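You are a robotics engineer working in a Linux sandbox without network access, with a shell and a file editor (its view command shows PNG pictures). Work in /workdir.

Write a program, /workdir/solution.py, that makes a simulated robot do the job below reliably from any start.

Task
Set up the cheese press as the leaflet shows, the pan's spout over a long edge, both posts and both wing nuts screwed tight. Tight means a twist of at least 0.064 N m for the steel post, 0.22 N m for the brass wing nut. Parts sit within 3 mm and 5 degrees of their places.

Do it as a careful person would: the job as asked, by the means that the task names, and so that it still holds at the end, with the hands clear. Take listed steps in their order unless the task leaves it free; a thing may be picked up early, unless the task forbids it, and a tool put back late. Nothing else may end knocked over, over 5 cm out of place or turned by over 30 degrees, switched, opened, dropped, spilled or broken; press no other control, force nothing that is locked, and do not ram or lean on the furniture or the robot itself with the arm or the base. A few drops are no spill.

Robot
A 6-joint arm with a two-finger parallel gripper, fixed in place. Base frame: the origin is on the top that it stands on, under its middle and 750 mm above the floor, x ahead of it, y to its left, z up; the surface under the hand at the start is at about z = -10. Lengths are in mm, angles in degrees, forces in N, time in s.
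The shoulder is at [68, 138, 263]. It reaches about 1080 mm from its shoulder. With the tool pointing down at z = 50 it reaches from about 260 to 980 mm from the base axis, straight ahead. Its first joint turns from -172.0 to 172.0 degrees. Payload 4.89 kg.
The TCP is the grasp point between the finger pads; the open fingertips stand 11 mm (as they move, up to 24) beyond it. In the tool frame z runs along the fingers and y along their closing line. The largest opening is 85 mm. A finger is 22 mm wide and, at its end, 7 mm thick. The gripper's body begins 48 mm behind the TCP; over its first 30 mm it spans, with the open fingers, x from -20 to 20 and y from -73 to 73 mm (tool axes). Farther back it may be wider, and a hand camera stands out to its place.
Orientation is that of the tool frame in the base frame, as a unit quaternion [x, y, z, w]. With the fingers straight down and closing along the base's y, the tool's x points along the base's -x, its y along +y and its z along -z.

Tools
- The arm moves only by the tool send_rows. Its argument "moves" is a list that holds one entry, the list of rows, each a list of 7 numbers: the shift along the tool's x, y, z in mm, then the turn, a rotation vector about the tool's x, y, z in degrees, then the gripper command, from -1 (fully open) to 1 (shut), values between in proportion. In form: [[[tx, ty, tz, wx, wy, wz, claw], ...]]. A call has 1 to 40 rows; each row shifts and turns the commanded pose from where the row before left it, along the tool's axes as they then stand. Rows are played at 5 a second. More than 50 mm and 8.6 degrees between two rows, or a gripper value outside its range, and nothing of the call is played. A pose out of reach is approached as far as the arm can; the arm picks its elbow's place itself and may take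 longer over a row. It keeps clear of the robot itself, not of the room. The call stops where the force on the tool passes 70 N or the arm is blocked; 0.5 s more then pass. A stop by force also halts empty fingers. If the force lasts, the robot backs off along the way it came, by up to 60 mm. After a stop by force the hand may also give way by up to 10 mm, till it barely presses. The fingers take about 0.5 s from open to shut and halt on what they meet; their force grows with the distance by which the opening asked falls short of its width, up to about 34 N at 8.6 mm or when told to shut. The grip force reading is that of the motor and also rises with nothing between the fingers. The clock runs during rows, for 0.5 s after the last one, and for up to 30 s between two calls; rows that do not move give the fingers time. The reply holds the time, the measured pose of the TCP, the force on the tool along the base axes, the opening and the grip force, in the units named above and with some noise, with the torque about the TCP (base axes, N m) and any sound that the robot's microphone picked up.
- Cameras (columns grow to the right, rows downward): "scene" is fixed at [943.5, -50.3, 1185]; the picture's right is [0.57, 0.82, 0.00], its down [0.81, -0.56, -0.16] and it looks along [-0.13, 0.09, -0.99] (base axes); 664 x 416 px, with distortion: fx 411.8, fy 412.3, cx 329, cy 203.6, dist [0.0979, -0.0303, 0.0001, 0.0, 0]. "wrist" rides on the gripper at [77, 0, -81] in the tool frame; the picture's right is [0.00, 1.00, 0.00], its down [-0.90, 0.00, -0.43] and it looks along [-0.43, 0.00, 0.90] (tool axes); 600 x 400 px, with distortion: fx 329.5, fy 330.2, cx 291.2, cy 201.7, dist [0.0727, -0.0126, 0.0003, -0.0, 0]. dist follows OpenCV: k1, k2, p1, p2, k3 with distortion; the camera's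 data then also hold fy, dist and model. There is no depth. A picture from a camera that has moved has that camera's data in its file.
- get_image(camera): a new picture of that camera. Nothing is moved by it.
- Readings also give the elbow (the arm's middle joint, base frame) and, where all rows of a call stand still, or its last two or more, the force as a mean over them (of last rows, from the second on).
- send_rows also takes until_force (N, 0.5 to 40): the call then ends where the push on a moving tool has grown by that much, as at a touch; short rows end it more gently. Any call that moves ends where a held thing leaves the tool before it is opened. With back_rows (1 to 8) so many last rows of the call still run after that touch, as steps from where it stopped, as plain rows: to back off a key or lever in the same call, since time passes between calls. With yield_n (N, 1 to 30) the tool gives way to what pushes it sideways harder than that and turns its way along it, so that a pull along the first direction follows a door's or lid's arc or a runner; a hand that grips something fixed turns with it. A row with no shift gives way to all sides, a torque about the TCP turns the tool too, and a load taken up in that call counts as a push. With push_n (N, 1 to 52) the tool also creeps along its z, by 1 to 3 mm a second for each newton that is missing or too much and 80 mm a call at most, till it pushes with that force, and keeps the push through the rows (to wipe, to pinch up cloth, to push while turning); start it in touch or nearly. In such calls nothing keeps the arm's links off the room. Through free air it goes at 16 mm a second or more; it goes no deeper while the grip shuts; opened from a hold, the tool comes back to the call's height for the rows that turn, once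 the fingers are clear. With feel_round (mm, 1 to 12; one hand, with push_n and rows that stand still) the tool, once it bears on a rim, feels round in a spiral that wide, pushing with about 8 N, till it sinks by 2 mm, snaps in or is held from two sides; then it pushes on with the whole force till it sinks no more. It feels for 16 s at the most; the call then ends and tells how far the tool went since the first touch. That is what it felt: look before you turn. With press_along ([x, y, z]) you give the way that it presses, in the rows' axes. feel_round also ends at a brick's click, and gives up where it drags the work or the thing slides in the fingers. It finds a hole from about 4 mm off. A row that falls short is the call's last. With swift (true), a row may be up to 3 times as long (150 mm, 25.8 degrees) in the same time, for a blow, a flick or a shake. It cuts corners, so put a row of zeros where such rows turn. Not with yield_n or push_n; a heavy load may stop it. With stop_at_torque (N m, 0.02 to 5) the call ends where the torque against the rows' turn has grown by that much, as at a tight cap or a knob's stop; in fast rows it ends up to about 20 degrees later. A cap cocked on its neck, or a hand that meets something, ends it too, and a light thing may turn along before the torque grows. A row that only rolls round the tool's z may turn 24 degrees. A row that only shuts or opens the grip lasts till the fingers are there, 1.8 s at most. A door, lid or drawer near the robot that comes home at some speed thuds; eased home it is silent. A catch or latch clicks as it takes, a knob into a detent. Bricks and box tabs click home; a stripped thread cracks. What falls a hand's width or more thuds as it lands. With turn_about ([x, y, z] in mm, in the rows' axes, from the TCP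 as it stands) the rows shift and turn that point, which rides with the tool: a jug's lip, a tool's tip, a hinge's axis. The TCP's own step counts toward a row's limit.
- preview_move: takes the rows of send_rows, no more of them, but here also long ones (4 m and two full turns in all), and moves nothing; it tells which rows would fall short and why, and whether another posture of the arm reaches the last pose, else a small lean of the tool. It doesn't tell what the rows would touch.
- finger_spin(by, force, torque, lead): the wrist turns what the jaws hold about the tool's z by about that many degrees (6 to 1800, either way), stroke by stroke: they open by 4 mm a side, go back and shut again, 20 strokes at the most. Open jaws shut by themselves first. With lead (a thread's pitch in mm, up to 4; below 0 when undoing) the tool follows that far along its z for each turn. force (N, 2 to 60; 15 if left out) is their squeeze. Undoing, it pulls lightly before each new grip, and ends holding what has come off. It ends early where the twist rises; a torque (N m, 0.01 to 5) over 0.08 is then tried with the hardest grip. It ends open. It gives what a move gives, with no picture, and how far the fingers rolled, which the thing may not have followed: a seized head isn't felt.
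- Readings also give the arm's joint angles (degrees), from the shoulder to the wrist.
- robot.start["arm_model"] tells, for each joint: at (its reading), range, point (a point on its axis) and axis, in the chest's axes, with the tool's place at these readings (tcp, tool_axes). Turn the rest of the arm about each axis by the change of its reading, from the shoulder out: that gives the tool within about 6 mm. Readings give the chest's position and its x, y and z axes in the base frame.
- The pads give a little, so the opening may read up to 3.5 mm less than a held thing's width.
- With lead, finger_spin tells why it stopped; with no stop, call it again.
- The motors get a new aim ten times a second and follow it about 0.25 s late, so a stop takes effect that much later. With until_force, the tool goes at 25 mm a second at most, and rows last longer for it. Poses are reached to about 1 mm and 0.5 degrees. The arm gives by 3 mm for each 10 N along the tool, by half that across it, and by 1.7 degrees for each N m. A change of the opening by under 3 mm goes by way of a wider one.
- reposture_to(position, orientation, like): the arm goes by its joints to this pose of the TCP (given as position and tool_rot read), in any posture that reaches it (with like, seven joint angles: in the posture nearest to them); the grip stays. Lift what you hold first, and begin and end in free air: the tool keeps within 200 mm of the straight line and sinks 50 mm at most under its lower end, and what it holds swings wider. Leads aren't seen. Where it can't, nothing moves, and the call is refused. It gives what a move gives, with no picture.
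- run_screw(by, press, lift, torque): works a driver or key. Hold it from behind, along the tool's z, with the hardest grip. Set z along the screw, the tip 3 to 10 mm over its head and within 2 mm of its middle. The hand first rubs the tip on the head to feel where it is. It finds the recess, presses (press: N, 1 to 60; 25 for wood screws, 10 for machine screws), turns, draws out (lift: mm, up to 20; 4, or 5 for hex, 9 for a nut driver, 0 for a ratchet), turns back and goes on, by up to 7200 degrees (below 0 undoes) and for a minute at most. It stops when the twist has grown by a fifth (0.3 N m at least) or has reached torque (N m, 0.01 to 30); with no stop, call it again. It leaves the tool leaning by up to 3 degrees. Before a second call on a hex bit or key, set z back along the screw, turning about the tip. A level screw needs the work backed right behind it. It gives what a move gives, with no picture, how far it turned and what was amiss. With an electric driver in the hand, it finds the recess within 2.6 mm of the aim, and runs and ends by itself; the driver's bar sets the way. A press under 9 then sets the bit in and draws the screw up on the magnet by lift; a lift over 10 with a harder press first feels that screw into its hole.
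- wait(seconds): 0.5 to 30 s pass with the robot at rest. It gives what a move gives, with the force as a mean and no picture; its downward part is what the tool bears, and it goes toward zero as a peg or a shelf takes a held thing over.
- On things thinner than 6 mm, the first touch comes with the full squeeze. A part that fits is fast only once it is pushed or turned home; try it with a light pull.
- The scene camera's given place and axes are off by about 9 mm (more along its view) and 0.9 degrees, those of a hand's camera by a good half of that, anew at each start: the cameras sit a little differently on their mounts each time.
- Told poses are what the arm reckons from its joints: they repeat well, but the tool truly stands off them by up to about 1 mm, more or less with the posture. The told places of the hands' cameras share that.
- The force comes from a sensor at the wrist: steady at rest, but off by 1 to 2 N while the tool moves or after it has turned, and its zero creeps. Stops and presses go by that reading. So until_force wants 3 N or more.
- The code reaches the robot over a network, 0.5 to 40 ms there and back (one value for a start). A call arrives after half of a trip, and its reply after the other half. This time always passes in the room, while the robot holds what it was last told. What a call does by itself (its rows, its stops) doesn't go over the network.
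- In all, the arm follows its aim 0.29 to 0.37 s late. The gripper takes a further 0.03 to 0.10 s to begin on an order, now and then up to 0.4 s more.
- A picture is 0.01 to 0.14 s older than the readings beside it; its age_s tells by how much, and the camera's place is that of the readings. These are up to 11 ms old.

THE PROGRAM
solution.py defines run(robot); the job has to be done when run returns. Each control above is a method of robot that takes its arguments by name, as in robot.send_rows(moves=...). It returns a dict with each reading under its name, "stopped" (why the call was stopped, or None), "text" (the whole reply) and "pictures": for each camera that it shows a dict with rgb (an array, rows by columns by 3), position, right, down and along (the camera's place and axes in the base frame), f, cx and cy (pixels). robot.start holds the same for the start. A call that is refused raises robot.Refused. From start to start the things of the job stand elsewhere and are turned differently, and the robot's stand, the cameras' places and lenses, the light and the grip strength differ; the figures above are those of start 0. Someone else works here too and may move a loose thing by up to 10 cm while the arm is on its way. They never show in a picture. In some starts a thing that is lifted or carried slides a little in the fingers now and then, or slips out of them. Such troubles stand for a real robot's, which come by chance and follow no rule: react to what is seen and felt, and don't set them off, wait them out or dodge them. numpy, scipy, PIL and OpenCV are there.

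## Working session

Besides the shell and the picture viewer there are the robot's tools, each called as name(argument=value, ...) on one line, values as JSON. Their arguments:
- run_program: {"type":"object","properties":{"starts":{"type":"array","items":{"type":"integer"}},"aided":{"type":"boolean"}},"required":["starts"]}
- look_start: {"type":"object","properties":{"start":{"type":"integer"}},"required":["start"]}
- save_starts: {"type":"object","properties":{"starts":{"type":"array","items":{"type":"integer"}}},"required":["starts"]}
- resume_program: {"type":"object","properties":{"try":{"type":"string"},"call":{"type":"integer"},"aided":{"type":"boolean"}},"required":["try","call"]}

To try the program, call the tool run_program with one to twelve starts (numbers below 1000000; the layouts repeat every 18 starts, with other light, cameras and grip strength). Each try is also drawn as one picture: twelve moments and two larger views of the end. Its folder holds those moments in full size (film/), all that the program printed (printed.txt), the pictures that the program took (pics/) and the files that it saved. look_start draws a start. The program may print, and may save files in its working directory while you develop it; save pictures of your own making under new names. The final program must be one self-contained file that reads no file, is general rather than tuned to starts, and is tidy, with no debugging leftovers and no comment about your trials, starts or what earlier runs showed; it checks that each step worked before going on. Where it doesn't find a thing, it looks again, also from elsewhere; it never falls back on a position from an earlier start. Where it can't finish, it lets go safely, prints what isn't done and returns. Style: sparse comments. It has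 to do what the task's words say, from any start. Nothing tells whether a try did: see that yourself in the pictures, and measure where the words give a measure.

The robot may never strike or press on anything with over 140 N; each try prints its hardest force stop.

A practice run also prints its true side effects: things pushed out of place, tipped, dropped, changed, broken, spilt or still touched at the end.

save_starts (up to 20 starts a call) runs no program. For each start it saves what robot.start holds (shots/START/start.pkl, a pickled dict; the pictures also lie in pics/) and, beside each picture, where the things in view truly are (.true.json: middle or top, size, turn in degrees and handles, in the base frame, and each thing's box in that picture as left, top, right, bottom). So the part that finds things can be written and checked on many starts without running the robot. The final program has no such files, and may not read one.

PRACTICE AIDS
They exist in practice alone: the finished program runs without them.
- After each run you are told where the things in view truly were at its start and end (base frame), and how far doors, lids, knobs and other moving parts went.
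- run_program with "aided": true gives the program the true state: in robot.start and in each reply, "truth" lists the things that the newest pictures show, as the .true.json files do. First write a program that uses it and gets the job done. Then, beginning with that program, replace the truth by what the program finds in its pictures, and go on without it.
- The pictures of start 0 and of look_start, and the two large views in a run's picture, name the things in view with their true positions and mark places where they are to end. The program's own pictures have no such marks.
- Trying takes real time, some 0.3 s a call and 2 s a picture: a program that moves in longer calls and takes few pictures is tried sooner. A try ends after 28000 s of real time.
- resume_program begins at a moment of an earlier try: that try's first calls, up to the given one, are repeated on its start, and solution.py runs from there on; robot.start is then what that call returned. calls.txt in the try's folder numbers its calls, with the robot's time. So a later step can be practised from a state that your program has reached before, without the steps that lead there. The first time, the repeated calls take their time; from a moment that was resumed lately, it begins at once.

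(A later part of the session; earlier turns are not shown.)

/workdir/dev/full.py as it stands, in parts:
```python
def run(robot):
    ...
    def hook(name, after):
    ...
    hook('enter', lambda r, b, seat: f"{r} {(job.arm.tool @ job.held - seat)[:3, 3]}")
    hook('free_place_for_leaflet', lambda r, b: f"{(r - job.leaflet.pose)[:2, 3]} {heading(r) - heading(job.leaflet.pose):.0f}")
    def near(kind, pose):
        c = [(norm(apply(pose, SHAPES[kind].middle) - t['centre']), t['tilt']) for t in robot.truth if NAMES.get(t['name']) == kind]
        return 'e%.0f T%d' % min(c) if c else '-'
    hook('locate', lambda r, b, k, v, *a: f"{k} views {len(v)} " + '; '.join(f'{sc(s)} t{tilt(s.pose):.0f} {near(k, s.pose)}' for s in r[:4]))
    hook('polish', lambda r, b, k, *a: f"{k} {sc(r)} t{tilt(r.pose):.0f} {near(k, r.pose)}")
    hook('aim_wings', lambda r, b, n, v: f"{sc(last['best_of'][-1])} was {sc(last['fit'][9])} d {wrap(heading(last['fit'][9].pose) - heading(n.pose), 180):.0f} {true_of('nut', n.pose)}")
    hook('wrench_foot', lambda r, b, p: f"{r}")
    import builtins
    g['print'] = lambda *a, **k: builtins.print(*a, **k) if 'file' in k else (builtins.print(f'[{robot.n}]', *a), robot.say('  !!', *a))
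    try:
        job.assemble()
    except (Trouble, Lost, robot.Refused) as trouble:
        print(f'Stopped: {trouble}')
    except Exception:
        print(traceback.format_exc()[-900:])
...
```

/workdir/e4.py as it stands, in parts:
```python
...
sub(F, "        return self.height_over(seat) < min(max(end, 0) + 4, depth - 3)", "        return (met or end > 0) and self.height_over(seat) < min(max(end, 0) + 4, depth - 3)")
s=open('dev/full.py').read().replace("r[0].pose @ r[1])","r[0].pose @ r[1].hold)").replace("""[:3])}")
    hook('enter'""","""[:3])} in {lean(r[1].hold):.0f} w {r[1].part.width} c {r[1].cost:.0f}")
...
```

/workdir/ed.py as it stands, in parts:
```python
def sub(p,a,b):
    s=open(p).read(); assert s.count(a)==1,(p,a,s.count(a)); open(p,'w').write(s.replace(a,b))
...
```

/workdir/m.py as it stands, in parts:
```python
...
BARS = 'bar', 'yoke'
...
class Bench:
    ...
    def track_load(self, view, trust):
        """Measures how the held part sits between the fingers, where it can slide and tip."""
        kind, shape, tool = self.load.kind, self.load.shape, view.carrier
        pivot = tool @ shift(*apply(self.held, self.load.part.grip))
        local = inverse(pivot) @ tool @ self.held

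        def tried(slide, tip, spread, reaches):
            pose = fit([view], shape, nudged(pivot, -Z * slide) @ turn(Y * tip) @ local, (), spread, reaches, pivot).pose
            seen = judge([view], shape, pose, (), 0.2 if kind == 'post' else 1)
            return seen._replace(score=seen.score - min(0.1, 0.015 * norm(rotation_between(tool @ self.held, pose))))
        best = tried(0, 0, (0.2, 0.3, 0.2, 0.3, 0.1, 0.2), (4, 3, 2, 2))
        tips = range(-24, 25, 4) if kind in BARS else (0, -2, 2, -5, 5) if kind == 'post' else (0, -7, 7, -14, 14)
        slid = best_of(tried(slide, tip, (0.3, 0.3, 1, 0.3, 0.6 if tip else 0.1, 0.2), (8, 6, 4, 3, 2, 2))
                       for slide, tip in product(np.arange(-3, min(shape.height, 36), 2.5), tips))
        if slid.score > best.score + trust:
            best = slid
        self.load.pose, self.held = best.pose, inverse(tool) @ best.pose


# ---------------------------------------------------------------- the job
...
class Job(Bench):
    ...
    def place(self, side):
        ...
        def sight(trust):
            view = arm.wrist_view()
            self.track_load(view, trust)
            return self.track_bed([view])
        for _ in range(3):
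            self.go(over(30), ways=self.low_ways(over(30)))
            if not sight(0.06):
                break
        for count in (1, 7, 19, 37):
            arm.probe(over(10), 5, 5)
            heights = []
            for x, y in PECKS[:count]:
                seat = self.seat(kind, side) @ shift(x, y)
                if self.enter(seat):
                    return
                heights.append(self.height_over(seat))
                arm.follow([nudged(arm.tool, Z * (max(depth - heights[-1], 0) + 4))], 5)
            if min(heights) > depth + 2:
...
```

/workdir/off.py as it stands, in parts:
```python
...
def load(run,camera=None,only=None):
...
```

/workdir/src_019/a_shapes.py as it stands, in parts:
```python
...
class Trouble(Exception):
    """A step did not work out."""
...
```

```bash
cd /workdir; cat > e1.py <<'E'
from ed import *
sub(E,"""            best = slid
        self.load.pose""","""            best = slid
        if best.score < 0.2:
            raise Trouble('it is not held as expected')
        self.load.pose""")
sub(F,"""        for count in (1, 7, 19, 37):
""","""        for count in (1, 7, 19, 37) if side or kind in BARS else (1, 7):
""")
sub('dev/full.py',"""    hook('wrench_foot',""","""    hook('gauge_nut', lambda r, b, s: f"{s} {r:.1f} {sc(last['best_of'][-1])} d {(last['best_of'][-1].pose - job.fitted['nut', s].pose)[:3, 3]}")
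    hook('wrench_foot',""")
E
python3 e1.py; ./build.sh log full; cat sl.py nuts.py; sed -n 1,336p src/a_shapes.py
```

```text
import sys,re,glob
for f in sorted(glob.glob('runs/0*/log.txt')):
    if int(f[5:8])<int(sys.argv[1]): continue
    t0=None;kind='';p0=None;pend=None
    for l in open(f):
        w=l.split()
        if len(w)<3: continue
        if w[1]=='polish' and pend and w[2]==kind: pend[1]=max(pend[1],(w[3],w[4]))
        if w[1]=='choose':
            if pend: print(pend[0],pend[1][1:],' '.join(w[3:])[:26], ' '.join(w[-8:-2])); pend=None
            if w[2]!='hook': kind=w[2]; inn=w[w.index('in')+1] if 'in' in w else '?'
        if w[0].isdigit() and w[1]!='PIC':
            p=[float(x) for x in re.search(r'\[(.*?)\]',l).group(1).split()]
            if w[2].startswith('grip<take<pick'): t0=float(w[1]);p0=p
            if 'held thing left' in l: pend=[' '.join([f[5:-8].replace('start',''),w[0],kind,'in',inn,'dxy %.0f dz %.0f ->'%(((p[0]-p0[0])**2+(p[1]-p0[1])**2)**.5,p[2]-p0[2])]),('',)]
    if pend: print(pend)
import sys,re,glob
for f in sorted(sum((glob.glob(f'runs/{a}*/log.txt') for a in sys.argv[1:]),[])):
    seq=[];j0=None;cur=None;stops=0;mx=0;low=1
    for l in open(f):
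        w=l.split()
        if len(w)<3: continue
        if w[0].isdigit() and w[1]!='PIC':
            j=float(w[w.index('j6')+1]); o=float(w[w.index('o')+1])
            if w[2].startswith('probe<screw_nut'): seq.append(0);cur=None
            if w[2].startswith('grip<screw_nut'):
                if o<40: j0=j
                elif j0 is not None: cur=j-j0;j0=None
            if w[2].startswith('roll<screw_nut') and 'stop_at' in l: stops+='stopped' in l; mx=max(mx,float(w[w.index('tz')+1]))
        elif w[1]=='aim_wings' and cur is not None:
            seq[-1]+=cur+float(w[6]);cur=None;low=min(low,float(w[2][:4]))
    if seq: print(f[5:-8],[round(s/240,1) for s in seq],round(sum(seq)/240,1),'stops',stops,'max tz',mx,'low',low)
"""Assembles the cheese press: posts, pan, mold, follower, pusher, bar, springs, yoke, washers, nuts.

Lengths are in mm and angles in degrees. Poses are 4x4 matrices in the base frame; a part's own
frame has its origin in the middle of its underside.
"""
from collections import namedtuple
from contextlib import suppress
from functools import lru_cache
from itertools import islice, permutations, product

import cv2
import numpy as np
from scipy.spatial import KDTree
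from scipy.spatial.transform import Rotation

X, Y, Z = np.eye(3)
BOARD, BED_TOP, POST_SPAN = 8.0, 25.0, 95.0


class Trouble(Exception):
    """A step did not work out."""


class Lost(Exception):
    """The job cannot be finished."""


# ---------------------------------------------------------------- geometry

def sin(angle):
    return np.sin(np.radians(angle))


def cos(angle):
    return np.cos(np.radians(angle))


def atan(y, x):
    return np.degrees(np.arctan2(y, x))


def wrap(angle, period=360.0):
    return (angle + period / 2) % period - period / 2


def norm(v):
    return np.linalg.norm(v, axis=-1)


def unit(v):
    return v / (norm(v)[..., None] + 1e-12)


def shift(x=0.0, y=0.0, z=0.0):
    pose = np.eye(4)
    pose[:3, 3] = x, y, z
    return pose


def turn(vector):
    pose = np.eye(4)
    pose[:3, :3] = cv2.Rodrigues(np.radians(np.asarray(vector, float)))[0]
    return pose


def inverse(pose):
    return np.linalg.inv(pose)


def apply(pose, points):
    return np.asarray(points) @ pose[:3, :3].T + pose[:3, 3]


def nudged(pose, by, spin=(0, 0, 0)):
    """The pose shifted along, and turned on the spot about, the base axes."""
    out = turn(spin) @ pose
    out[:3, 3] = pose[:3, 3] + by
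    return out


def rotation_between(a, b):
    return Rotation.from_matrix(a[:3, :3].T @ b[:3, :3]).as_rotvec(degrees=True)


def swing(a, b):
    """The shortest rotation vector that takes direction a to direction b."""
    axis = np.cross(a, b)
    return unit(axis) * atan(norm(axis), a @ b)


def heading(pose):
    return atan(pose[1, 0], pose[0, 0])


def tilt(pose):
    return atan(norm(pose[:2, 2]), pose[2, 2])


def upright(pose):
    return shift(*pose[:3, 3]) @ turn(Z * heading(pose))


def lean(tool):
    return 180.0 - tilt(tool)


def apart(a, b, axes=3):
    return norm(a[:axes, 3] - b[:axes, 3])


def downward(yaw, pitch=0.0):
    """Tool orientation; a positive pitch swings the fingertips toward the camera's side."""
    return turn(Z * yaw) @ turn(Y * (180.0 + pitch))


def segment(a, b, step):
    count = int(np.clip(round(norm(b - a) / step), 1, 26))
    points = a + (np.arange(count)[:, None] + 0.5) / count * (b - a)
    return np.hstack([points, np.tile(unit(b - a), (count, 1))])


def slab(start, ray, low, high):
    ray = np.where(abs(ray) < 1e-9, 1e-9, ray)
    a, b = (low - start) / ray, (high - start) / ray
    return np.minimum(a, b), np.maximum(a, b)


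class Tube:
    """An upright cylinder with an optional bore; with no height it is a mere circle."""

    def __init__(self, radius, bottom, top, bore=0.0, at=(0.0, 0.0)):
        self.radius, self.bottom, self.top, self.bore = radius, bottom, top, bore
        self.at = np.array([*at, 0.0])

    def ring(self, radius, z, step):
        angle = np.linspace(0, 360, max(12, int(2 * np.pi * radius / step)), endpoint=False)
        out = np.column_stack([cos(angle), sin(angle), 0 * angle])
        return np.hstack([self.at + radius * out + Z * z, np.cross(Z, out)])

    def edges(self, step):
        return [self.ring(r, z, step) for r in (self.radius, self.bore) if r for z in {self.bottom, self.top}]

    def limbs(self, eye, step):
        toward = (eye - self.at) * [1, 1, 0]
        if self.top == self.bottom or norm(toward) <= self.radius * 1.01:
            return []
        near = self.radius / norm(toward)
        side = np.array([-toward[1], toward[0], 0]) / norm(toward) * np.sqrt(1 - near ** 2)
        feet = [self.at + self.radius * (near * unit(toward) + s * side) for s in (-1, 1)]
        return [segment(foot + Z * self.bottom, foot + Z * self.top, step) for foot in feet]

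    def skin(self, step):
        levels = np.linspace(self.bottom, self.top, int((self.top - self.bottom) / step) + 2)
        rings = [(self.radius, z) for z in levels] + [(r, self.top) for r in np.arange(self.bore, self.radius, step)]
        return np.vstack([self.ring(r, z, step)[::1 if r > 8 else 2, :3] for r, z in rings])

    def crossed(self, start, ray):
        near, far = slab(start[:, 2], ray[:, 2], self.bottom, self.top)
        p, d = start[:, :2] - self.at[:2], ray[:, :2]
        a, b, c = (d * d).sum(1) + 1e-12, (p * d).sum(1), (p * p).sum(1)

        def within(radius):
            root = np.sqrt(np.maximum(b * b - a * (c - radius ** 2), 0))
            return np.maximum(np.minimum(far, (root - b) / a).clip(0, 1) - np.maximum(near, (-root - b) / a).clip(0, 1), 0)
        return within(self.radius) - within(self.bore)


class Circle(Tube):
    """A level circle that counts for more than its length."""

    def __init__(self, radius, z):
        super().__init__(radius, z, z)

    def edges(self, step):
        return [self.ring(self.radius, self.top, step / 3)]


class Box:
    def __init__(self, xs, ys, zs, frame=np.eye(4)):
        self.low, self.high = np.sort(np.array([xs, ys, zs], float)).T
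        self.frame, self.back = frame, inverse(frame)
        self.corners = apply(frame, list(product(*zip(self.low, self.high))))

    def edges(self, step):
        return [segment(self.corners[i], self.corners[i | bit], step)
                for i in range(8) for bit in (1, 2, 4) if not i & bit]

    def limbs(self, eye, step):
        return []

    def skin(self, step):
        ticks = [np.linspace(a, b, int((b - a) / (2.5 * step)) + 2) for a, b in zip(self.low, self.high)]
        return np.vstack([apply(self.frame, list(product(*ticks))), np.vstack(self.edges(step))[:, :3]])

    def crossed(self, start, ray):
        near, far = slab(apply(self.back, start), ray @ self.frame[:3, :3], self.low, self.high)
        return np.maximum(far.min(1).clip(0, 1) - near.max(1).clip(0, 1), 0)

    def distance(self, points):
        local = apply(self.back, points)
        out = np.maximum(self.low - local, local - self.high)
        return norm(np.maximum(out, 0)) + np.minimum(out.max(-1), 0)


class Plate:
    """A convex outline in the xz plane, with a thickness along y."""

    def __init__(self, outline, thickness):
        self.ring = np.insert(np.array(outline, float), 1, 0, axis=1)
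        self.sides = list(zip(self.ring, np.roll(self.ring, 1, 0)))
        self.half = Y * thickness / 2
        normals = unit(np.cross(self.ring - np.roll(self.ring, 1, 0), Y))
        normals *= np.sign(normals[0] @ (self.ring[0] - self.ring.mean(0)))
        self.normals = np.vstack([normals, Y, -Y])
        self.reaches = np.append((normals * self.ring).sum(1), [thickness / 2] * 2)

    def edges(self, step):
        return [segment(a + face, b + face, step) for a, b in self.sides for face in (self.half, -self.half)]

    def limbs(self, eye, step):
        return []

    def skin(self, step):
        return np.vstack([self.ring + self.half, self.ring - self.half])

    def crossed(self, start, ray):
        pace = ray @ self.normals.T + 1e-9
        meets = (self.reaches - start @ self.normals.T) / pace
        return np.maximum(np.where(pace > 0, meets, 1).min(1).clip(0, 1) - np.where(pace < 0, meets, 0).max(1).clip(0, 1), 0)


class Wire:
    def __init__(self, start, end):
        self.start, self.end = np.array(start, float), np.array(end, float)

    def edges(self, step):
        return [segment(self.start, self.end, step)]

    def limbs(self, eye, step):
        return []

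    def crossed(self, start, ray):
        return np.zeros(len(start))


class Shape:
    """A union of solids. Edges are rows of a point and the edge's direction there."""

    def __init__(self, step, *solids):
        self.step, self.solids = step, solids
        self.edges = np.vstack([e for solid in solids for e in solid.edges(step)])
        self.bounds = Box(*zip(self.edges[:, :3].min(0), self.edges[:, :3].max(0)))
        self.height = self.bounds.high[2]
        self.middle = Z * self.height / 2
        self.radius = norm(self.edges[:, :3] - self.middle).max()
        self._skin = None

    @property
    def skin(self):
        if self._skin is None:
            self._skin = np.vstack([solid.skin(max(8.0, 1.2 * self.step)) for solid in self.solids])
        return self._skin

    def hides(self, pose, points, eye, depth=0.6):
        back = inverse(pose)
        start = apply(back, points)
        ray = apply(back, eye) - start
        return sum(solid.crossed(start, ray) for solid in self.solids) * norm(ray) > depth

    def holds(self, pose, points):
        start = apply(inverse(pose), points)
        return sum(solid.crossed(start, 0.1 + 0 * start) for solid in self.solids) > 0.5

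    def outline(self, pose, eye):
        """The edges seen from the eye, in the shape's frame."""
        eye = apply(inverse(pose), eye)
        edges = np.vstack([self.edges] + [e for solid in self.solids for e in solid.limbs(eye, self.step)])
        return edges[~self.hides(np.eye(4), edges[:, :3], eye)]


def bar_shape(width, height):
    holes = [Tube(5.8, z, z, at=(x, 0)) for x in (-POST_SPAN, POST_SPAN) for z in (0, height)]
    return Shape(1.6, Box((-115, 115), (-width / 2, width / 2), (0, height)), *holes)


def fingertip(opening):
    """How far the fingertips stand beyond the TCP."""
    return np.sqrt(57.15 ** 2 - (opening / 2 - 6) ** 2) - 33.15


def pinch(spot, yaw, pitch, width, drop):
    """The tool pose that has the spot between the pads, with the fingers reaching drop below it."""
    slope = abs(sin(pitch))
    inset = min(11, 0.5 * drop / (slope + 1e-9))
    contact = np.array([-np.sign(pitch) * (11 - inset), 0, fingertip(width) - (drop - inset * slope) / cos(pitch)])
    return shift(*spot) @ downward(yaw, pitch) @ shift(*-contact)


def lowest(pose, boxes):
    return min(apply(pose, box.corners)[:, 2].min() for box in boxes)


@lru_cache
def finger_boxes(opening):
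    half, tip = opening / 2, fingertip(opening)
    spans = [(11, 0, 7, 38, 0), (11, 5, 18, 72, 5), (14, 10, 36, 72, 38), (18, 25, max(50, 73 - half), 90, 52)]
    return [Box((-x, x), (side * (half + a), side * min(half + b, 75)), (tip - c, tip - d))
            for x, a, b, c, d in spans for side in (-1, 1)]


PALM = [Box((-20, 20), (-55, 55), (-78, -48)), Box((-40, 40), (-55, 55), (-150, -78)),
        Box((40, 102), (-24, 24), (-125, -70))]
FINGERS = Shape(0.5, *[Wire(*np.array(ends) * [1, side, 1]) for side in (-1, 1) for ends in (
    [(11, 44.2, -25), (11, 44.2, 6)], [(11, 49.35, -25), (11, 49.35, 0)], [(-11, 42.75, -20), (-11, 42.75, 6)],
    [(-7, 42.6, 10.4), (7, 42.6, 10.4)], [(11, 44.6, -26.85), (11, 48.6, -26.85)], [(10.2, 43.6, 8.3), (10.2, 48, 8.3)])])
WING = np.array([(8.5, 2), (19, 5), (22.5, 17.5), (20.7, 21.7), (13, 21.7), (8.5, 12)])
CARD = shift(0, -96.5, 0) @ turn(X * 60)
SPOUT = Shape(1.5, *[Box((s * 8.5, s * 11), (-88, -64), (1, 13)) for s in (-1, 1)])
HOLLOW = Shape(3, Circle(13.7, 0))
SHAPES = {
    'bed': Shape(5, Box((-125, 125), (-75, 75), (0, BED_TOP - 1.5)),
                 *[Tube(4, BED_TOP, 38, at=(x, 0)) for x in (-POST_SPAN, POST_SPAN)],
                 *[Tube(2.5, BED_TOP, 33, at=at) for at in product((-34.5, 34.5), (-60, 60))]),
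    'post': Shape(2.5, Tube(10, 0, 40.5), Tube(4.8, 40.5, 184), Circle(4.9, 139), Circle(4.2, 185)),
    'pan': Shape(5, Tube(65, 0, 20, bore=61.3), Tube(60.5, 0, 4),
                 *[Tube(2.2, 4, 10, at=at) for at in product((-38, 38), (-38, 38))], *SPOUT.solids),
    'mold': Shape(5, Tube(50, 0, 70, bore=47), Tube(47, 0, 42)),
    'follower': Shape(4, Tube(46, 0, 10), Tube(13, 10, 34)),
    'pusher': Shape(3, Tube(24, 0, 45)),
    'bar': bar_shape(36, 16),
    'spring': Shape(1.8, Tube(9.8, 0.5, 31, bore=6.8)),
    'yoke': bar_shape(30, 12),
    'washer': Shape(1.5, Tube(13, 0, 5, bore=5.35)),
    'nut': Shape(1.5, Tube(9.5, 0, 12, bore=5), *[Plate(WING * [s, 1], 4) for s in (-1, 1)]),
    'leaflet': Shape(10, Box((-210, 210), (0, 306), (-1.5, 1.5), CARD)),
}
```

```bash
cd /workdir; sed -i "s/probe<screw_nut/probe<reach_nut/; s/grip<screw_nut/grip<stroke_nut/; s/roll<screw_nut/roll<stroke_nut/" nuts.py; cp -r src src_021
```

```text
(no output)
```

run_program(starts=[120,121,122,123,124,125,126,127,128,129,130,131])

```text
start 120: the program ran to its end; ended at 1208 s after 357 calls; force stops 0; side effects: none; picture: runs/021_start120/film.png
truly, at the start (base frame, mm): marble press bed middle [611.0, 106.0, 19.0], turned 48.0 degrees; drip pan middle [366.0, -287.0, 18.0], turned 49.0 degrees; cheese mold middle [529.0, -123.0, 43.0], turned 49.0 degrees; follower disc middle [396.0, -115.0, 25.0], turned 49.0 degrees; pusher block middle [476.0, -221.0, 31.0], turned 49.0 degrees; maple press bar middle [918.0, 185.0, 24.0], turned 45.0 degrees; coil spring middle [760.0, 201.0, 24.0], turned 45.0 degrees; coil spring middle [799.0, 240.0, 24.0], turned 45.0 degrees; walnut yoke middle [873.0, 230.0, 22.0], turned 45.0 degrees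; brass washer middle [1032.0, 302.0, 18.0], turned 45.0 degrees; brass washer middle [989.0, 344.0, 18.0], turned 45.0 degrees; steel post middle [840.0, 376.0, 101.0], turned 45.0 degrees; brass wing nut middle [849.0, 290.0, 19.0], turned 45.0 degrees; steel post middle [897.0, 433.0, 101.0], turned 45.0 degrees; brass wing nut middle [909.0, 350.0, 19.0], turned 45.0 degrees; cheese press leaflet middle [367.0, 321.0, 133.0], turned 51.0 degrees
truly, at the end (base frame, mm): marble press bed middle [611.0, 106.0, 19.0], turned 48.0 degrees; drip pan middle [365.0, -294.0, 18.0], turned 48.0 degrees; cheese mold middle [529.0, -123.0, 43.0], turned 49.0 degrees; follower disc middle [396.0, -115.0, 25.0], turned 49.0 degrees; pusher block middle [476.0, -221.0, 31.0], turned 49.0 degrees; maple press bar middle [918.0, 185.0, 24.0], turned 45.0 degrees; coil spring middle [760.0, 201.0, 24.0], turned 45.0 degrees; coil spring middle [799.0, 240.0, 24.0], turned 45.0 degrees; walnut yoke middle [873.0, 230.0, 22.0], turned 45.0 degrees; brass washer middle [1032.0, 302.0, 18.0], turned 45.0 degrees; brass washer middle [989.0, 344.0, 18.0], turned 45.0 degrees; steel post middle [547.0, 35.0, 118.0], turned 3.0 degrees; brass wing nut middle [849.0, 290.0, 19.0], turned 45.0 degrees; steel post middle [674.0, 177.0, 118.0], turned -26.0 degrees; brass wing nut middle [909.0, 350.0, 19.0], turned 45.0 degrees; cheese press leaflet middle [363.0, 322.0, 133.0], turned 39.0 degrees
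[160] fitting the pan: the arm was held up: out of reach
[187] fitting the pan: the arm was held up: out of reach
[214] fitting the pan: the arm was held up: out of reach
[241] fitting the pan: the arm was held up: out of reach
[268] fitting the pan: the arm was held up: out of reach
[295] fitting the pan: the arm was held up: out of reach
[322] fitting the pan: the arm was held up: out of reach
[349] fitting the pan: the arm was held up: out of reach
[357] Stopped: fitting the pan failed
[357] Not done: pan, mold, follower, pusher, bar, spring, spring, yoke, washer, washer, nut, nut, tightening the nuts cpu 568

start 121: the program ran to its end; ended at 1487 s after 752 calls; force stops 0; side effects: none; picture: runs/021_start121/film.png
truly, at the start (base frame, mm): marble press bed middle [612.0, 111.0, 19.0], turned 46.0 degrees; drip pan middle [347.0, -267.0, 18.0], turned 40.0 degrees; cheese mold middle [532.0, -130.0, 43.0], turned 40.0 degrees; follower disc middle [402.0, -102.0, 25.0], turned 40.0 degrees; pusher block middle [465.0, -218.0, 31.0], turned 40.0 degrees; maple press bar middle [918.0, 185.0, 24.0], turned 45.0 degrees; coil spring middle [760.0, 201.0, 24.0], turned 45.0 degrees; coil spring middle [799.0, 240.0, 24.0], turned 45.0 degrees; walnut yoke middle [873.0, 230.0, 22.0], turned 45.0 degrees; brass washer middle [1032.0, 302.0, 18.0], turned 45.0 degrees; brass washer middle [989.0, 344.0, 18.0], turned 45.0 degrees; steel post middle [840.0, 376.0, 101.0], turned 45.0 degrees; brass wing nut middle [849.0, 290.0, 19.0], turned 45.0 degrees; steel post middle [897.0, 433.0, 101.0], turned 45.0 degrees; brass wing nut middle [909.0, 350.0, 19.0], turned 45.0 degrees; curd board middle [406.0, -170.0, 4.0], turned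 40.0 degrees
truly, at the end (base frame, mm): marble press bed middle [612.0, 110.0, 19.0], turned 46.0 degrees; drip pan middle [619.0, 103.0, 35.0], turned 46.0 degrees; cheese mold middle [611.0, 110.0, 64.0], turned 86.0 degrees; follower disc middle [611.0, 111.0, 87.0], turned 55.0 degrees; pusher block middle [611.0, 111.0, 103.0], turned 55.0 degrees; maple press bar middle [611.0, 110.0, 133.0], turned 46.0 degrees; walnut yoke middle [611.0, 110.0, 179.0], turned 46.0 degrees; brass washer middle [678.0, 179.0, 187.0], turned -28.0 degrees; brass washer middle [545.0, 42.0, 188.0], turned -30.0 degrees; steel post middle [545.0, 42.0, 118.0], turned 1.0 degrees; brass wing nut middle [545.0, 42.0, 201.0], turned -90.0 degrees; steel post middle [678.0, 178.0, 118.0], turned -29.0 degrees; brass wing nut middle [678.0, 178.0, 201.0], turned -144.0 degrees; cheese press leaflet middle [367.0, 295.0, 133.0], turned 37.0 degrees
[752] done cpu 158

start 122: the program ran to its end; ended at 1658 s after 783 calls; force stops 0; side effects: none; picture: runs/021_start122/film.png
truly, at the start (base frame, mm): marble press bed middle [664.0, 56.0, 19.0], turned 43.0 degrees; drip pan middle [350.0, -270.0, 18.0], turned 41.0 degrees; cheese mold middle [532.0, -128.0, 43.0], turned 41.0 degrees; follower disc middle [401.0, -103.0, 25.0], turned 41.0 degrees; pusher block middle [467.0, -218.0, 31.0], turned 41.0 degrees; maple press bar middle [918.0, 185.0, 24.0], turned 45.0 degrees; coil spring middle [760.0, 201.0, 24.0], turned 45.0 degrees; coil spring middle [799.0, 240.0, 24.0], turned 45.0 degrees; walnut yoke middle [873.0, 230.0, 22.0], turned 45.0 degrees; brass washer middle [1032.0, 302.0, 18.0], turned 45.0 degrees; brass washer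 middle [989.0, 344.0, 18.0], turned 45.0 degrees; steel post middle [840.0, 376.0, 101.0], turned 45.0 degrees; brass wing nut middle [849.0, 290.0, 19.0], turned 45.0 degrees; steel post middle [897.0, 433.0, 101.0], turned 45.0 degrees; brass wing nut middle [909.0, 350.0, 19.0], turned 45.0 degrees; cheese press leaflet middle [366.0, 305.0, 133.0], turned 43.0 degrees
truly, at the end (base frame, mm): marble press bed middle [663.0, 56.0, 19.0], turned 42.0 degrees; drip pan middle [656.0, 64.0, 35.0], turned -137.0 degrees; cheese mold middle [663.0, 56.0, 64.0], turned 143.0 degrees; follower disc middle [663.0, 57.0, 87.0], turned 44.0 degrees; pusher block middle [662.0, 57.0, 103.0], turned -79.0 degrees; maple press bar middle [662.0, 56.0, 133.0], turned 42.0 degrees; walnut yoke middle [663.0, 58.0, 179.0], turned 42.0 degrees; brass washer middle [733.0, 121.0, 187.0], turned -33.0 degrees; brass washer middle [593.0, -8.0, 188.0], turned -59.0 degrees; steel post middle [593.0, -8.0, 118.0], turned 3.0 degrees; brass wing nut middle [593.0, -8.0, 201.0], turned -97.0 degrees; steel post middle [733.0, 120.0, 118.0], turned -32.0 degrees; brass wing nut middle [733.0, 120.0, 201.0], turned -147.0 degrees
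[209] fitting the follower: it left the fingers
[258] fitting the pusher: it left the fingers
[381] fitting the yoke: it left the fingers
[783] done cpu 284

start 123: the program ran to its end; ended at 1573 s after 766 calls; force stops 0; side effects: none; picture: runs/021_start123/film.png
truly, at the start (base frame, mm): marble press bed middle [626.0, 81.0, 19.0], turned 45.0 degrees; drip pan middle [361.0, -264.0, 18.0], turned 46.0 degrees; cheese mold middle [531.0, -109.0, 43.0], turned 46.0 degrees; follower disc middle [399.0, -94.0, 25.0], turned 46.0 degrees; pusher block middle [473.0, -203.0, 31.0], turned 46.0 degrees; maple press bar middle [918.0, 185.0, 24.0], turned 45.0 degrees; coil spring middle [760.0, 201.0, 24.0], turned 45.0 degrees; coil spring middle [799.0, 240.0, 24.0], turned 45.0 degrees; walnut yoke middle [873.0, 230.0, 22.0], turned 45.0 degrees; brass washer middle [1032.0, 302.0, 18.0], turned 45.0 degrees; brass washer middle [989.0, 344.0, 18.0], turned 45.0 degrees; steel post middle [840.0, 376.0, 101.0], turned 45.0 degrees; brass wing nut middle [849.0, 290.0, 19.0], turned 45.0 degrees; steel post middle [897.0, 433.0, 101.0], turned 45.0 degrees; brass wing nut middle [909.0, 350.0, 19.0], turned 45.0 degrees; cheese press leaflet middle [362.0, 329.0, 133.0], turned 40.0 degrees
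truly, at the end (base frame, mm): marble press bed middle [625.0, 81.0, 19.0], turned 45.0 degrees; drip pan middle [633.0, 72.0, 35.0], turned 45.0 degrees; cheese mold middle [625.0, 81.0, 64.0], turned 149.0 degrees; follower disc middle [625.0, 81.0, 87.0], turned 61.0 degrees; pusher block middle [625.0, 81.0, 103.0], turned 34.0 degrees; maple press bar middle [625.0, 81.0, 133.0], turned 44.0 degrees; walnut yoke middle [624.0, 81.0, 179.0], turned 44.0 degrees; brass washer middle [692.0, 149.0, 187.0], turned -28.0 degrees; brass washer middle [557.0, 14.0, 188.0], turned -46.0 degrees; steel post middle [558.0, 15.0, 118.0], turned 0.0 degrees; brass wing nut middle [558.0, 15.0, 201.0], turned -96.0 degrees; steel post middle [693.0, 148.0, 118.0], turned -31.0 degrees; brass wing nut middle [693.0, 148.0, 201.0], turned -153.0 degrees
[230] fitting the pusher: it left the fingers
[441] fitting the nut: it left the fingers
[766] done cpu 237

start 124: the program ran to its end; ended at 1991 s after 914 calls; force stops 0; side effects: none; picture: runs/021_start124/film.png
truly, at the start (base frame, mm): marble press bed middle [741.0, -45.0, 9.0], turned 92.0 degrees; drip pan middle [803.0, -504.0, 8.0], turned 94.0 degrees; cheese mold middle [802.0, -273.0, 33.0], turned 94.0 degrees; follower disc middle [702.0, -362.0, 15.0], turned 94.0 degrees; pusher block middle [834.0, -380.0, 21.0], turned 94.0 degrees; maple press bar middle [868.0, 230.0, 14.0], turned 90.0 degrees; coil spring middle [745.0, 130.0, 14.0], turned 90.0 degrees; coil spring middle [745.0, 185.0, 14.0], turned 90.0 degrees; walnut yoke middle [804.0, 230.0, 12.0], turned 90.0 degrees; brass washer middle [866.0, 393.0, 8.0], turned 90.0 degrees; brass washer middle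 [806.0, 393.0, 8.0], turned 90.0 degrees; steel post middle [678.0, 310.0, 91.0], turned 90.0 degrees; brass wing nut middle [745.0, 255.0, 9.0], turned 90.0 degrees; steel post middle [678.0, 390.0, 91.0], turned 90.0 degrees; brass wing nut middle [745.0, 340.0, 9.0], turned 90.0 degrees; cheese press leaflet middle [389.0, 1.0, 123.0], turned 88.0 degrees
truly, at the end (base frame, mm): marble press bed middle [741.0, -46.0, 9.0], turned 92.0 degrees; drip pan middle [752.0, -45.0, 25.0], turned 92.0 degrees; cheese mold middle [740.0, -46.0, 54.0], turned 65.0 degrees; follower disc middle [741.0, -46.0, 77.0], turned 126.0 degrees; pusher block middle [741.0, -46.0, 93.0], turned 126.0 degrees; maple press bar middle [741.0, -46.0, 123.0], turned -88.0 degrees; walnut yoke middle [741.0, -45.0, 169.0], turned -88.0 degrees; brass washer middle [737.0, 49.0, 177.0], turned 30.0 degrees; brass washer middle [744.0, -141.0, 178.0], turned 26.0 degrees; steel post middle [745.0, -141.0, 108.0], turned 62.0 degrees; brass wing nut middle [738.0, 49.0, 191.0], turned -117.0 degrees; steel post middle [738.0, 49.0, 108.0], turned 62.0 degrees; brass wing nut middle [745.0, -141.0, 191.0], turned -17.0 degrees
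[192] fitting the mold: it left the fingers
[313] fitting the spring: it left the fingers
[336] fitting the spring: it left the fingers
[367] fitting the spring: it left the fingers
[390] fitting the spring: it left the fingers
[544] fitting the nut: it left the fingers
[567] fitting the nut: it left the fingers
[914] done cpu 418

start 125: the program ran to its end; ended at 1545 s after 815 calls; force stops 0; side effects: none; picture: runs/021_start125/film.png
truly, at the start (base frame, mm): marble press bed middle [632.0, 85.0, 19.0], turned 43.0 degrees; drip pan middle [342.0, -276.0, 18.0], turned 42.0 degrees; cheese mold middle [523.0, -134.0, 43.0], turned 42.0 degrees; follower disc middle [392.0, -110.0, 25.0], turned 42.0 degrees; pusher block middle [459.0, -224.0, 31.0], turned 42.0 degrees; maple press bar middle [918.0, 185.0, 24.0], turned 45.0 degrees; coil spring middle [760.0, 201.0, 24.0], turned 45.0 degrees; coil spring middle [799.0, 240.0, 24.0], turned 45.0 degrees; walnut yoke middle [873.0, 230.0, 22.0], turned 45.0 degrees; brass washer middle [1032.0, 302.0, 18.0], turned 45.0 degrees; brass washer middle [989.0, 344.0, 18.0], turned 45.0 degrees; steel post middle [840.0, 376.0, 101.0], turned 45.0 degrees; brass wing nut middle [849.0, 290.0, 19.0], turned 45.0 degrees; steel post middle [897.0, 433.0, 101.0], turned 45.0 degrees; brass wing nut middle [909.0, 350.0, 19.0], turned 45.0 degrees; cheese press leaflet middle [332.0, 305.0, 133.0], turned 56.0 degrees
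truly, at the end (base frame, mm): marble press bed middle [631.0, 85.0, 19.0], turned 43.0 degrees; drip pan middle [640.0, 76.0, 35.0], turned 43.0 degrees; cheese mold middle [633.0, 85.0, 64.0], turned 85.0 degrees; follower disc middle [632.0, 85.0, 87.0], turned 54.0 degrees; pusher block middle [632.0, 84.0, 103.0], turned 54.0 degrees; maple press bar middle [631.0, 84.0, 133.0], turned 43.0 degrees; walnut yoke middle [631.0, 85.0, 179.0], turned 43.0 degrees; brass washer middle [700.0, 150.0, 187.0], turned -31.0 degrees; brass washer middle [561.0, 20.0, 188.0], turned -33.0 degrees; steel post middle [562.0, 20.0, 118.0], turned -2.0 degrees; brass wing nut middle [562.0, 20.0, 201.0], turned -105.0 degrees; steel post middle [701.0, 149.0, 118.0], turned -32.0 degrees; brass wing nut middle [701.0, 150.0, 201.0], turned -155.0 degrees
[815] done cpu 179

start 126: the program ran to its end; ended at 1398 s after 757 calls; force stops 0; side effects: none; picture: runs/021_start126/film.png
truly, at the start (base frame, mm): marble press bed middle [710.0, -44.0, 9.0], turned 95.0 degrees; drip pan middle [821.0, -488.0, 8.0], turned 95.0 degrees; cheese mold middle [813.0, -258.0, 33.0], turned 95.0 degrees; follower disc middle [716.0, -349.0, 15.0], turned 95.0 degrees; pusher block middle [848.0, -363.0, 21.0], turned 95.0 degrees; maple press bar middle [868.0, 230.0, 14.0], turned 90.0 degrees; coil spring middle [745.0, 130.0, 14.0], turned 90.0 degrees; coil spring middle [745.0, 185.0, 14.0], turned 90.0 degrees; walnut yoke middle [804.0, 230.0, 12.0], turned 90.0 degrees; brass washer middle [866.0, 393.0, 8.0], turned 90.0 degrees; brass washer middle [806.0, 393.0, 8.0], turned 90.0 degrees; steel post middle [678.0, 310.0, 91.0], turned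 90.0 degrees; brass wing nut middle [745.0, 255.0, 9.0], turned 90.0 degrees; steel post middle [678.0, 390.0, 91.0], turned 90.0 degrees; brass wing nut middle [745.0, 340.0, 9.0], turned 90.0 degrees; gingham napkin middle [291.0, 347.0, 10.0], its own corners [[385.0, 295.0, -9.0], [348.0, 393.0, -9.0], [285.0, 472.0, -9.0], [173.0, 292.0, -8.0]], 23% lying open
truly, at the end (base frame, mm): marble press bed middle [710.0, -43.0, 9.0], turned 95.0 degrees; drip pan middle [721.0, -43.0, 25.0], turned 95.0 degrees; cheese mold middle [710.0, -44.0, 54.0], turned 71.0 degrees; follower disc middle [710.0, -45.0, 77.0], turned 130.0 degrees; pusher block middle [709.0, -44.0, 93.0], turned 131.0 degrees; maple press bar middle [710.0, -44.0, 123.0], turned -85.0 degrees; walnut yoke middle [709.0, -43.0, 169.0], turned -85.0 degrees; brass washer middle [701.0, 51.0, 177.0], turned 33.0 degrees; brass washer middle [718.0, -139.0, 178.0], turned 33.0 degrees; steel post middle [719.0, -138.0, 108.0], turned 65.0 degrees; brass wing nut middle [701.0, 51.0, 191.0], turned -106.0 degrees; steel post middle [701.0, 51.0, 108.0], turned 65.0 degrees; brass wing nut middle [719.0, -138.0, 191.0], turned -45.0 degrees
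[757] done cpu 157

start 127: the program ran to its end; ended at 2212 s after 999 calls; force stops 0; side effects: none; picture: runs/021_start127/film.png
truly, at the start (base frame, mm): marble press bed middle [622.0, 95.0, 19.0], turned 42.0 degrees; drip pan middle [348.0, -269.0, 18.0], turned 45.0 degrees; cheese mold middle [522.0, -117.0, 43.0], turned 45.0 degrees; follower disc middle [389.0, -100.0, 25.0], turned 45.0 degrees; pusher block middle [462.0, -211.0, 31.0], turned 45.0 degrees; maple press bar middle [918.0, 185.0, 24.0], turned 45.0 degrees; coil spring middle [760.0, 202.0, 24.0], turned 45.0 degrees; coil spring middle [799.0, 240.0, 24.0], turned 45.0 degrees; walnut yoke middle [873.0, 231.0, 22.0], turned 45.0 degrees; brass washer middle [1032.0, 302.0, 18.0], turned 45.0 degrees; brass washer middle [989.0, 344.0, 18.0], turned 45.0 degrees; steel post middle [840.0, 376.0, 101.0], turned 45.0 degrees; brass wing nut middle [849.0, 290.0, 19.0], turned 45.0 degrees; steel post middle [897.0, 433.0, 101.0], turned 45.0 degrees; brass wing nut middle [909.0, 350.0, 19.0], turned 45.0 degrees; cheese press leaflet middle [329.0, 294.0, 133.0], turned 59.0 degrees
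truly, at the end (base frame, mm): marble press bed middle [621.0, 95.0, 19.0], turned 42.0 degrees; drip pan middle [628.0, 86.0, 35.0], turned 43.0 degrees; cheese mold middle [620.0, 95.0, 64.0], turned 86.0 degrees; follower disc middle [620.0, 95.0, 87.0], turned 56.0 degrees; pusher block middle [620.0, 95.0, 103.0], turned 56.0 degrees; maple press bar middle [620.0, 94.0, 133.0], turned 42.0 degrees; walnut yoke middle [620.0, 95.0, 179.0], turned 42.0 degrees; brass washer middle [692.0, 158.0, 187.0], turned -29.0 degrees; brass washer middle [550.0, 32.0, 187.0], turned -31.0 degrees; steel post middle [550.0, 31.0, 118.0], turned -3.0 degrees; brass wing nut middle [550.0, 31.0, 201.0], turned -129.0 degrees; steel post middle [692.0, 158.0, 118.0], turned -33.0 degrees; brass wing nut middle [692.0, 158.0, 201.0], turned -125.0 degrees
[178] fitting the pan: the arm was held up: out of reach
[205] fitting the pan: the arm was held up: out of reach
[232] fitting the pan: the arm was held up: out of reach
[259] fitting the pan: the arm was held up: out of reach
[286] fitting the pan: the arm was held up: out of reach
[999] done cpu 557

start 128: the program ran to its end; ended at 1402 s after 730 calls; force stops 0; side effects: none; picture: runs/021_start128/film.png
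truly, at the start (base frame, mm): marble press bed middle [735.0, -50.0, 9.0], turned 90.0 degrees; drip pan middle [803.0, -496.0, 8.0], turned 93.0 degrees; cheese mold middle [803.0, -266.0, 33.0], turned 93.0 degrees; follower disc middle [703.0, -354.0, 15.0], turned 93.0 degrees; pusher block middle [834.0, -372.0, 21.0], turned 93.0 degrees; maple press bar middle [868.0, 230.0, 14.0], turned 90.0 degrees; coil spring middle [745.0, 130.0, 14.0], turned 90.0 degrees; coil spring middle [745.0, 185.0, 14.0], turned 90.0 degrees; walnut yoke middle [804.0, 230.0, 12.0], turned 90.0 degrees; brass washer middle [866.0, 393.0, 8.0], turned 90.0 degrees; brass washer middle [806.0, 393.0, 8.0], turned 90.0 degrees; steel post middle [678.0, 310.0, 91.0], turned 90.0 degrees; brass wing nut middle [745.0, 255.0, 9.0], turned 90.0 degrees; steel post middle [678.0, 390.0, 91.0], turned 90.0 degrees; brass wing nut middle [745.0, 340.0, 9.0], turned 90.0 degrees; cheese press leaflet middle [373.0, -7.0, 123.0], turned 109.0 degrees
truly, at the end (base frame, mm): marble press bed middle [735.0, -50.0, 9.0], turned 90.0 degrees; drip pan middle [746.0, -50.0, 25.0], turned 90.0 degrees; cheese mold middle [735.0, -51.0, 54.0], turned 64.0 degrees; follower disc middle [735.0, -50.0, 77.0], turned 123.0 degrees; pusher block middle [736.0, -50.0, 93.0], turned 124.0 degrees; maple press bar middle [735.0, -51.0, 123.0], turned -90.0 degrees; coil spring middle [735.0, 44.0, 147.0], turned -180.0 degrees; coil spring middle [735.0, -145.0, 147.0], turned 30.0 degrees; walnut yoke middle [734.0, -51.0, 169.0], turned -90.0 degrees; brass washer middle [734.0, 45.0, 177.0], turned 28.0 degrees; brass washer middle [735.0, -146.0, 178.0], turned 28.0 degrees; steel post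 middle [735.0, -145.0, 108.0], turned 60.0 degrees; brass wing nut middle [735.0, 45.0, 191.0], turned -104.0 degrees; steel post middle [735.0, 45.0, 108.0], turned 59.0 degrees; brass wing nut middle [735.0, -145.0, 191.0], turned -53.0 degrees
[730] done cpu 162

start 129: the program ran to its end; ended at 1441 s after 744 calls; force stops 0; side effects: none; picture: runs/021_start129/film.png
truly, at the start (base frame, mm): marble press bed middle [733.0, -39.0, 9.0], turned 88.0 degrees; drip pan middle [815.0, -486.0, 8.0], turned 99.0 degrees; cheese mold middle [792.0, -257.0, 33.0], turned 99.0 degrees; follower disc middle [702.0, -354.0, 15.0], turned 99.0 degrees; pusher block middle [834.0, -359.0, 21.0], turned 99.0 degrees; maple press bar middle [868.0, 230.0, 14.0], turned 90.0 degrees; coil spring middle [745.0, 130.0, 14.0], turned 90.0 degrees; coil spring middle [745.0, 185.0, 14.0], turned 90.0 degrees; walnut yoke middle [804.0, 230.0, 12.0], turned 90.0 degrees; brass washer middle [866.0, 393.0, 8.0], turned 90.0 degrees; brass washer middle [806.0, 393.0, 8.0], turned 90.0 degrees; steel post middle [678.0, 310.0, 91.0], turned 90.0 degrees; brass wing nut middle [745.0, 255.0, 9.0], turned 90.0 degrees; steel post middle [678.0, 390.0, 91.0], turned 90.0 degrees; brass wing nut middle [745.0, 340.0, 9.0], turned 90.0 degrees; gingham napkin middle [291.0, 347.0, 10.0], its own corners [[385.0, 295.0, -9.0], [348.0, 393.0, -9.0], [285.0, 472.0, -9.0], [173.0, 292.0, -8.0]], 23% lying open
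truly, at the end (base frame, mm): marble press bed middle [733.0, -39.0, 9.0], turned 88.0 degrees; drip pan middle [745.0, -41.0, 25.0], turned 87.0 degrees; cheese mold middle [733.0, -41.0, 54.0], turned 66.0 degrees; follower disc middle [733.0, -41.0, 77.0], turned 126.0 degrees; pusher block middle [733.0, -41.0, 93.0], turned 129.0 degrees; maple press bar middle [733.0, -40.0, 123.0], turned -92.0 degrees; walnut yoke middle [733.0, -40.0, 169.0], turned -92.0 degrees; brass washer middle [736.0, 55.0, 177.0], turned 20.0 degrees; brass washer middle [728.0, -135.0, 178.0], turned 21.0 degrees; steel post middle [729.0, -134.0, 108.0], turned 57.0 degrees; brass wing nut middle [737.0, 56.0, 191.0], turned -125.0 degrees; steel post middle [737.0, 56.0, 108.0], turned 58.0 degrees; brass wing nut middle [729.0, -134.0, 191.0], turned -41.0 degrees
[744] done cpu 165

start 130: the program ran to its end; ended at 1559 s after 777 calls; force stops 0; side effects: none; picture: runs/021_start130/film.png
truly, at the start (base frame, mm): marble press bed middle [746.0, -48.0, 9.0], turned 91.0 degrees; drip pan middle [796.0, -501.0, 8.0], turned 83.0 degrees; cheese mold middle [839.0, -275.0, 33.0], turned 83.0 degrees; follower disc middle [724.0, -342.0, 15.0], turned 83.0 degrees; pusher block middle [850.0, -385.0, 21.0], turned 83.0 degrees; maple press bar middle [868.0, 230.0, 14.0], turned 90.0 degrees; coil spring middle [745.0, 130.0, 14.0], turned 90.0 degrees; coil spring middle [745.0, 185.0, 14.0], turned 90.0 degrees; walnut yoke middle [804.0, 230.0, 12.0], turned 90.0 degrees; brass washer middle [866.0, 393.0, 8.0], turned 90.0 degrees; brass washer middle [806.0, 393.0, 8.0], turned 90.0 degrees; steel post middle [678.0, 310.0, 91.0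], turned 90.0 degrees; brass wing nut middle [745.0, 255.0, 9.0], turned 90.0 degrees; steel post middle [678.0, 390.0, 91.0], turned 90.0 degrees; brass wing nut middle [745.0, 340.0, 9.0], turned 90.0 degrees; cheese press leaflet middle [358.0, 0.0, 123.0], turned 79.0 degrees
truly, at the end (base frame, mm): marble press bed middle [745.0, -48.0, 9.0], turned 92.0 degrees; drip pan middle [756.0, -48.0, 25.0], turned 91.0 degrees; cheese mold middle [745.0, -48.0, 54.0], turned 54.0 degrees; follower disc middle [745.0, -48.0, 77.0], turned 115.0 degrees; pusher block middle [745.0, -48.0, 93.0], turned 114.0 degrees; maple press bar middle [745.0, -48.0, 123.0], turned -88.0 degrees; walnut yoke middle [744.0, -48.0, 169.0], turned -88.0 degrees; brass washer middle [742.0, 47.0, 177.0], turned 24.0 degrees; brass washer middle [747.0, -143.0, 178.0], turned 30.0 degrees; steel post middle [748.0, -143.0, 108.0], turned 62.0 degrees; brass wing nut middle [743.0, 47.0, 191.0], turned -146.0 degrees; steel post middle [743.0, 47.0, 108.0], turned 62.0 degrees; brass wing nut middle [748.0, -143.0, 191.0], turned -6.0 degrees
[434] fitting the nut: it left the fingers
[457] fitting the nut: it left the fingers
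[777] done cpu 265

start 131: the program ran to its end; ended at 1497 s after 749 calls; force stops 0; side effects: none; picture: runs/021_start131/film.png
truly, at the start (base frame, mm): marble press bed middle [719.0, -43.0, 9.0], turned 87.0 degrees; drip pan middle [802.0, -499.0, 8.0], turned 94.0 degrees; cheese mold middle [801.0, -268.0, 33.0], turned 94.0 degrees; follower disc middle [702.0, -357.0, 15.0], turned 94.0 degrees; pusher block middle [833.0, -375.0, 21.0], turned 94.0 degrees; maple press bar middle [868.0, 230.0, 14.0], turned 90.0 degrees; coil spring middle [745.0, 130.0, 14.0], turned 90.0 degrees; coil spring middle [745.0, 185.0, 14.0], turned 90.0 degrees; walnut yoke middle [804.0, 230.0, 12.0], turned 90.0 degrees; brass washer middle [866.0, 393.0, 8.0], turned 90.0 degrees; brass washer middle [806.0, 393.0, 8.0], turned 90.0 degrees; steel post middle [678.0, 310.0, 91.0], turned 90.0 degrees; brass wing nut middle [745.0, 255.0, 9.0], turned 90.0 degrees; steel post middle [678.0, 390.0, 91.0], turned 90.0 degrees; brass wing nut middle [745.0, 340.0, 9.0], turned 90.0 degrees; cheese press leaflet middle [413.0, -170.0, 123.0], turned 104.0 degrees
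truly, at the end (base frame, mm): marble press bed middle [719.0, -43.0, 9.0], turned 87.0 degrees; drip pan middle [731.0, -43.0, 25.0], turned 87.0 degrees; cheese mold middle [719.0, -42.0, 54.0], turned 61.0 degrees; follower disc middle [719.0, -43.0, 77.0], turned 121.0 degrees; pusher block middle [719.0, -43.0, 93.0], turned 122.0 degrees; maple press bar middle [719.0, -43.0, 123.0], turned -93.0 degrees; walnut yoke middle [719.0, -42.0, 169.0], turned -93.0 degrees; brass washer middle [723.0, 53.0, 177.0], turned 25.0 degrees; brass washer middle [714.0, -138.0, 178.0], turned 26.0 degrees; steel post middle [714.0, -137.0, 108.0], turned 58.0 degrees; brass wing nut middle [724.0, 52.0, 191.0], turned -119.0 degrees; steel post middle [724.0, 52.0, 108.0], turned 58.0 degrees; brass wing nut middle [714.0, -137.0, 191.0], turned -45.0 degrees
[749] done cpu 191
```

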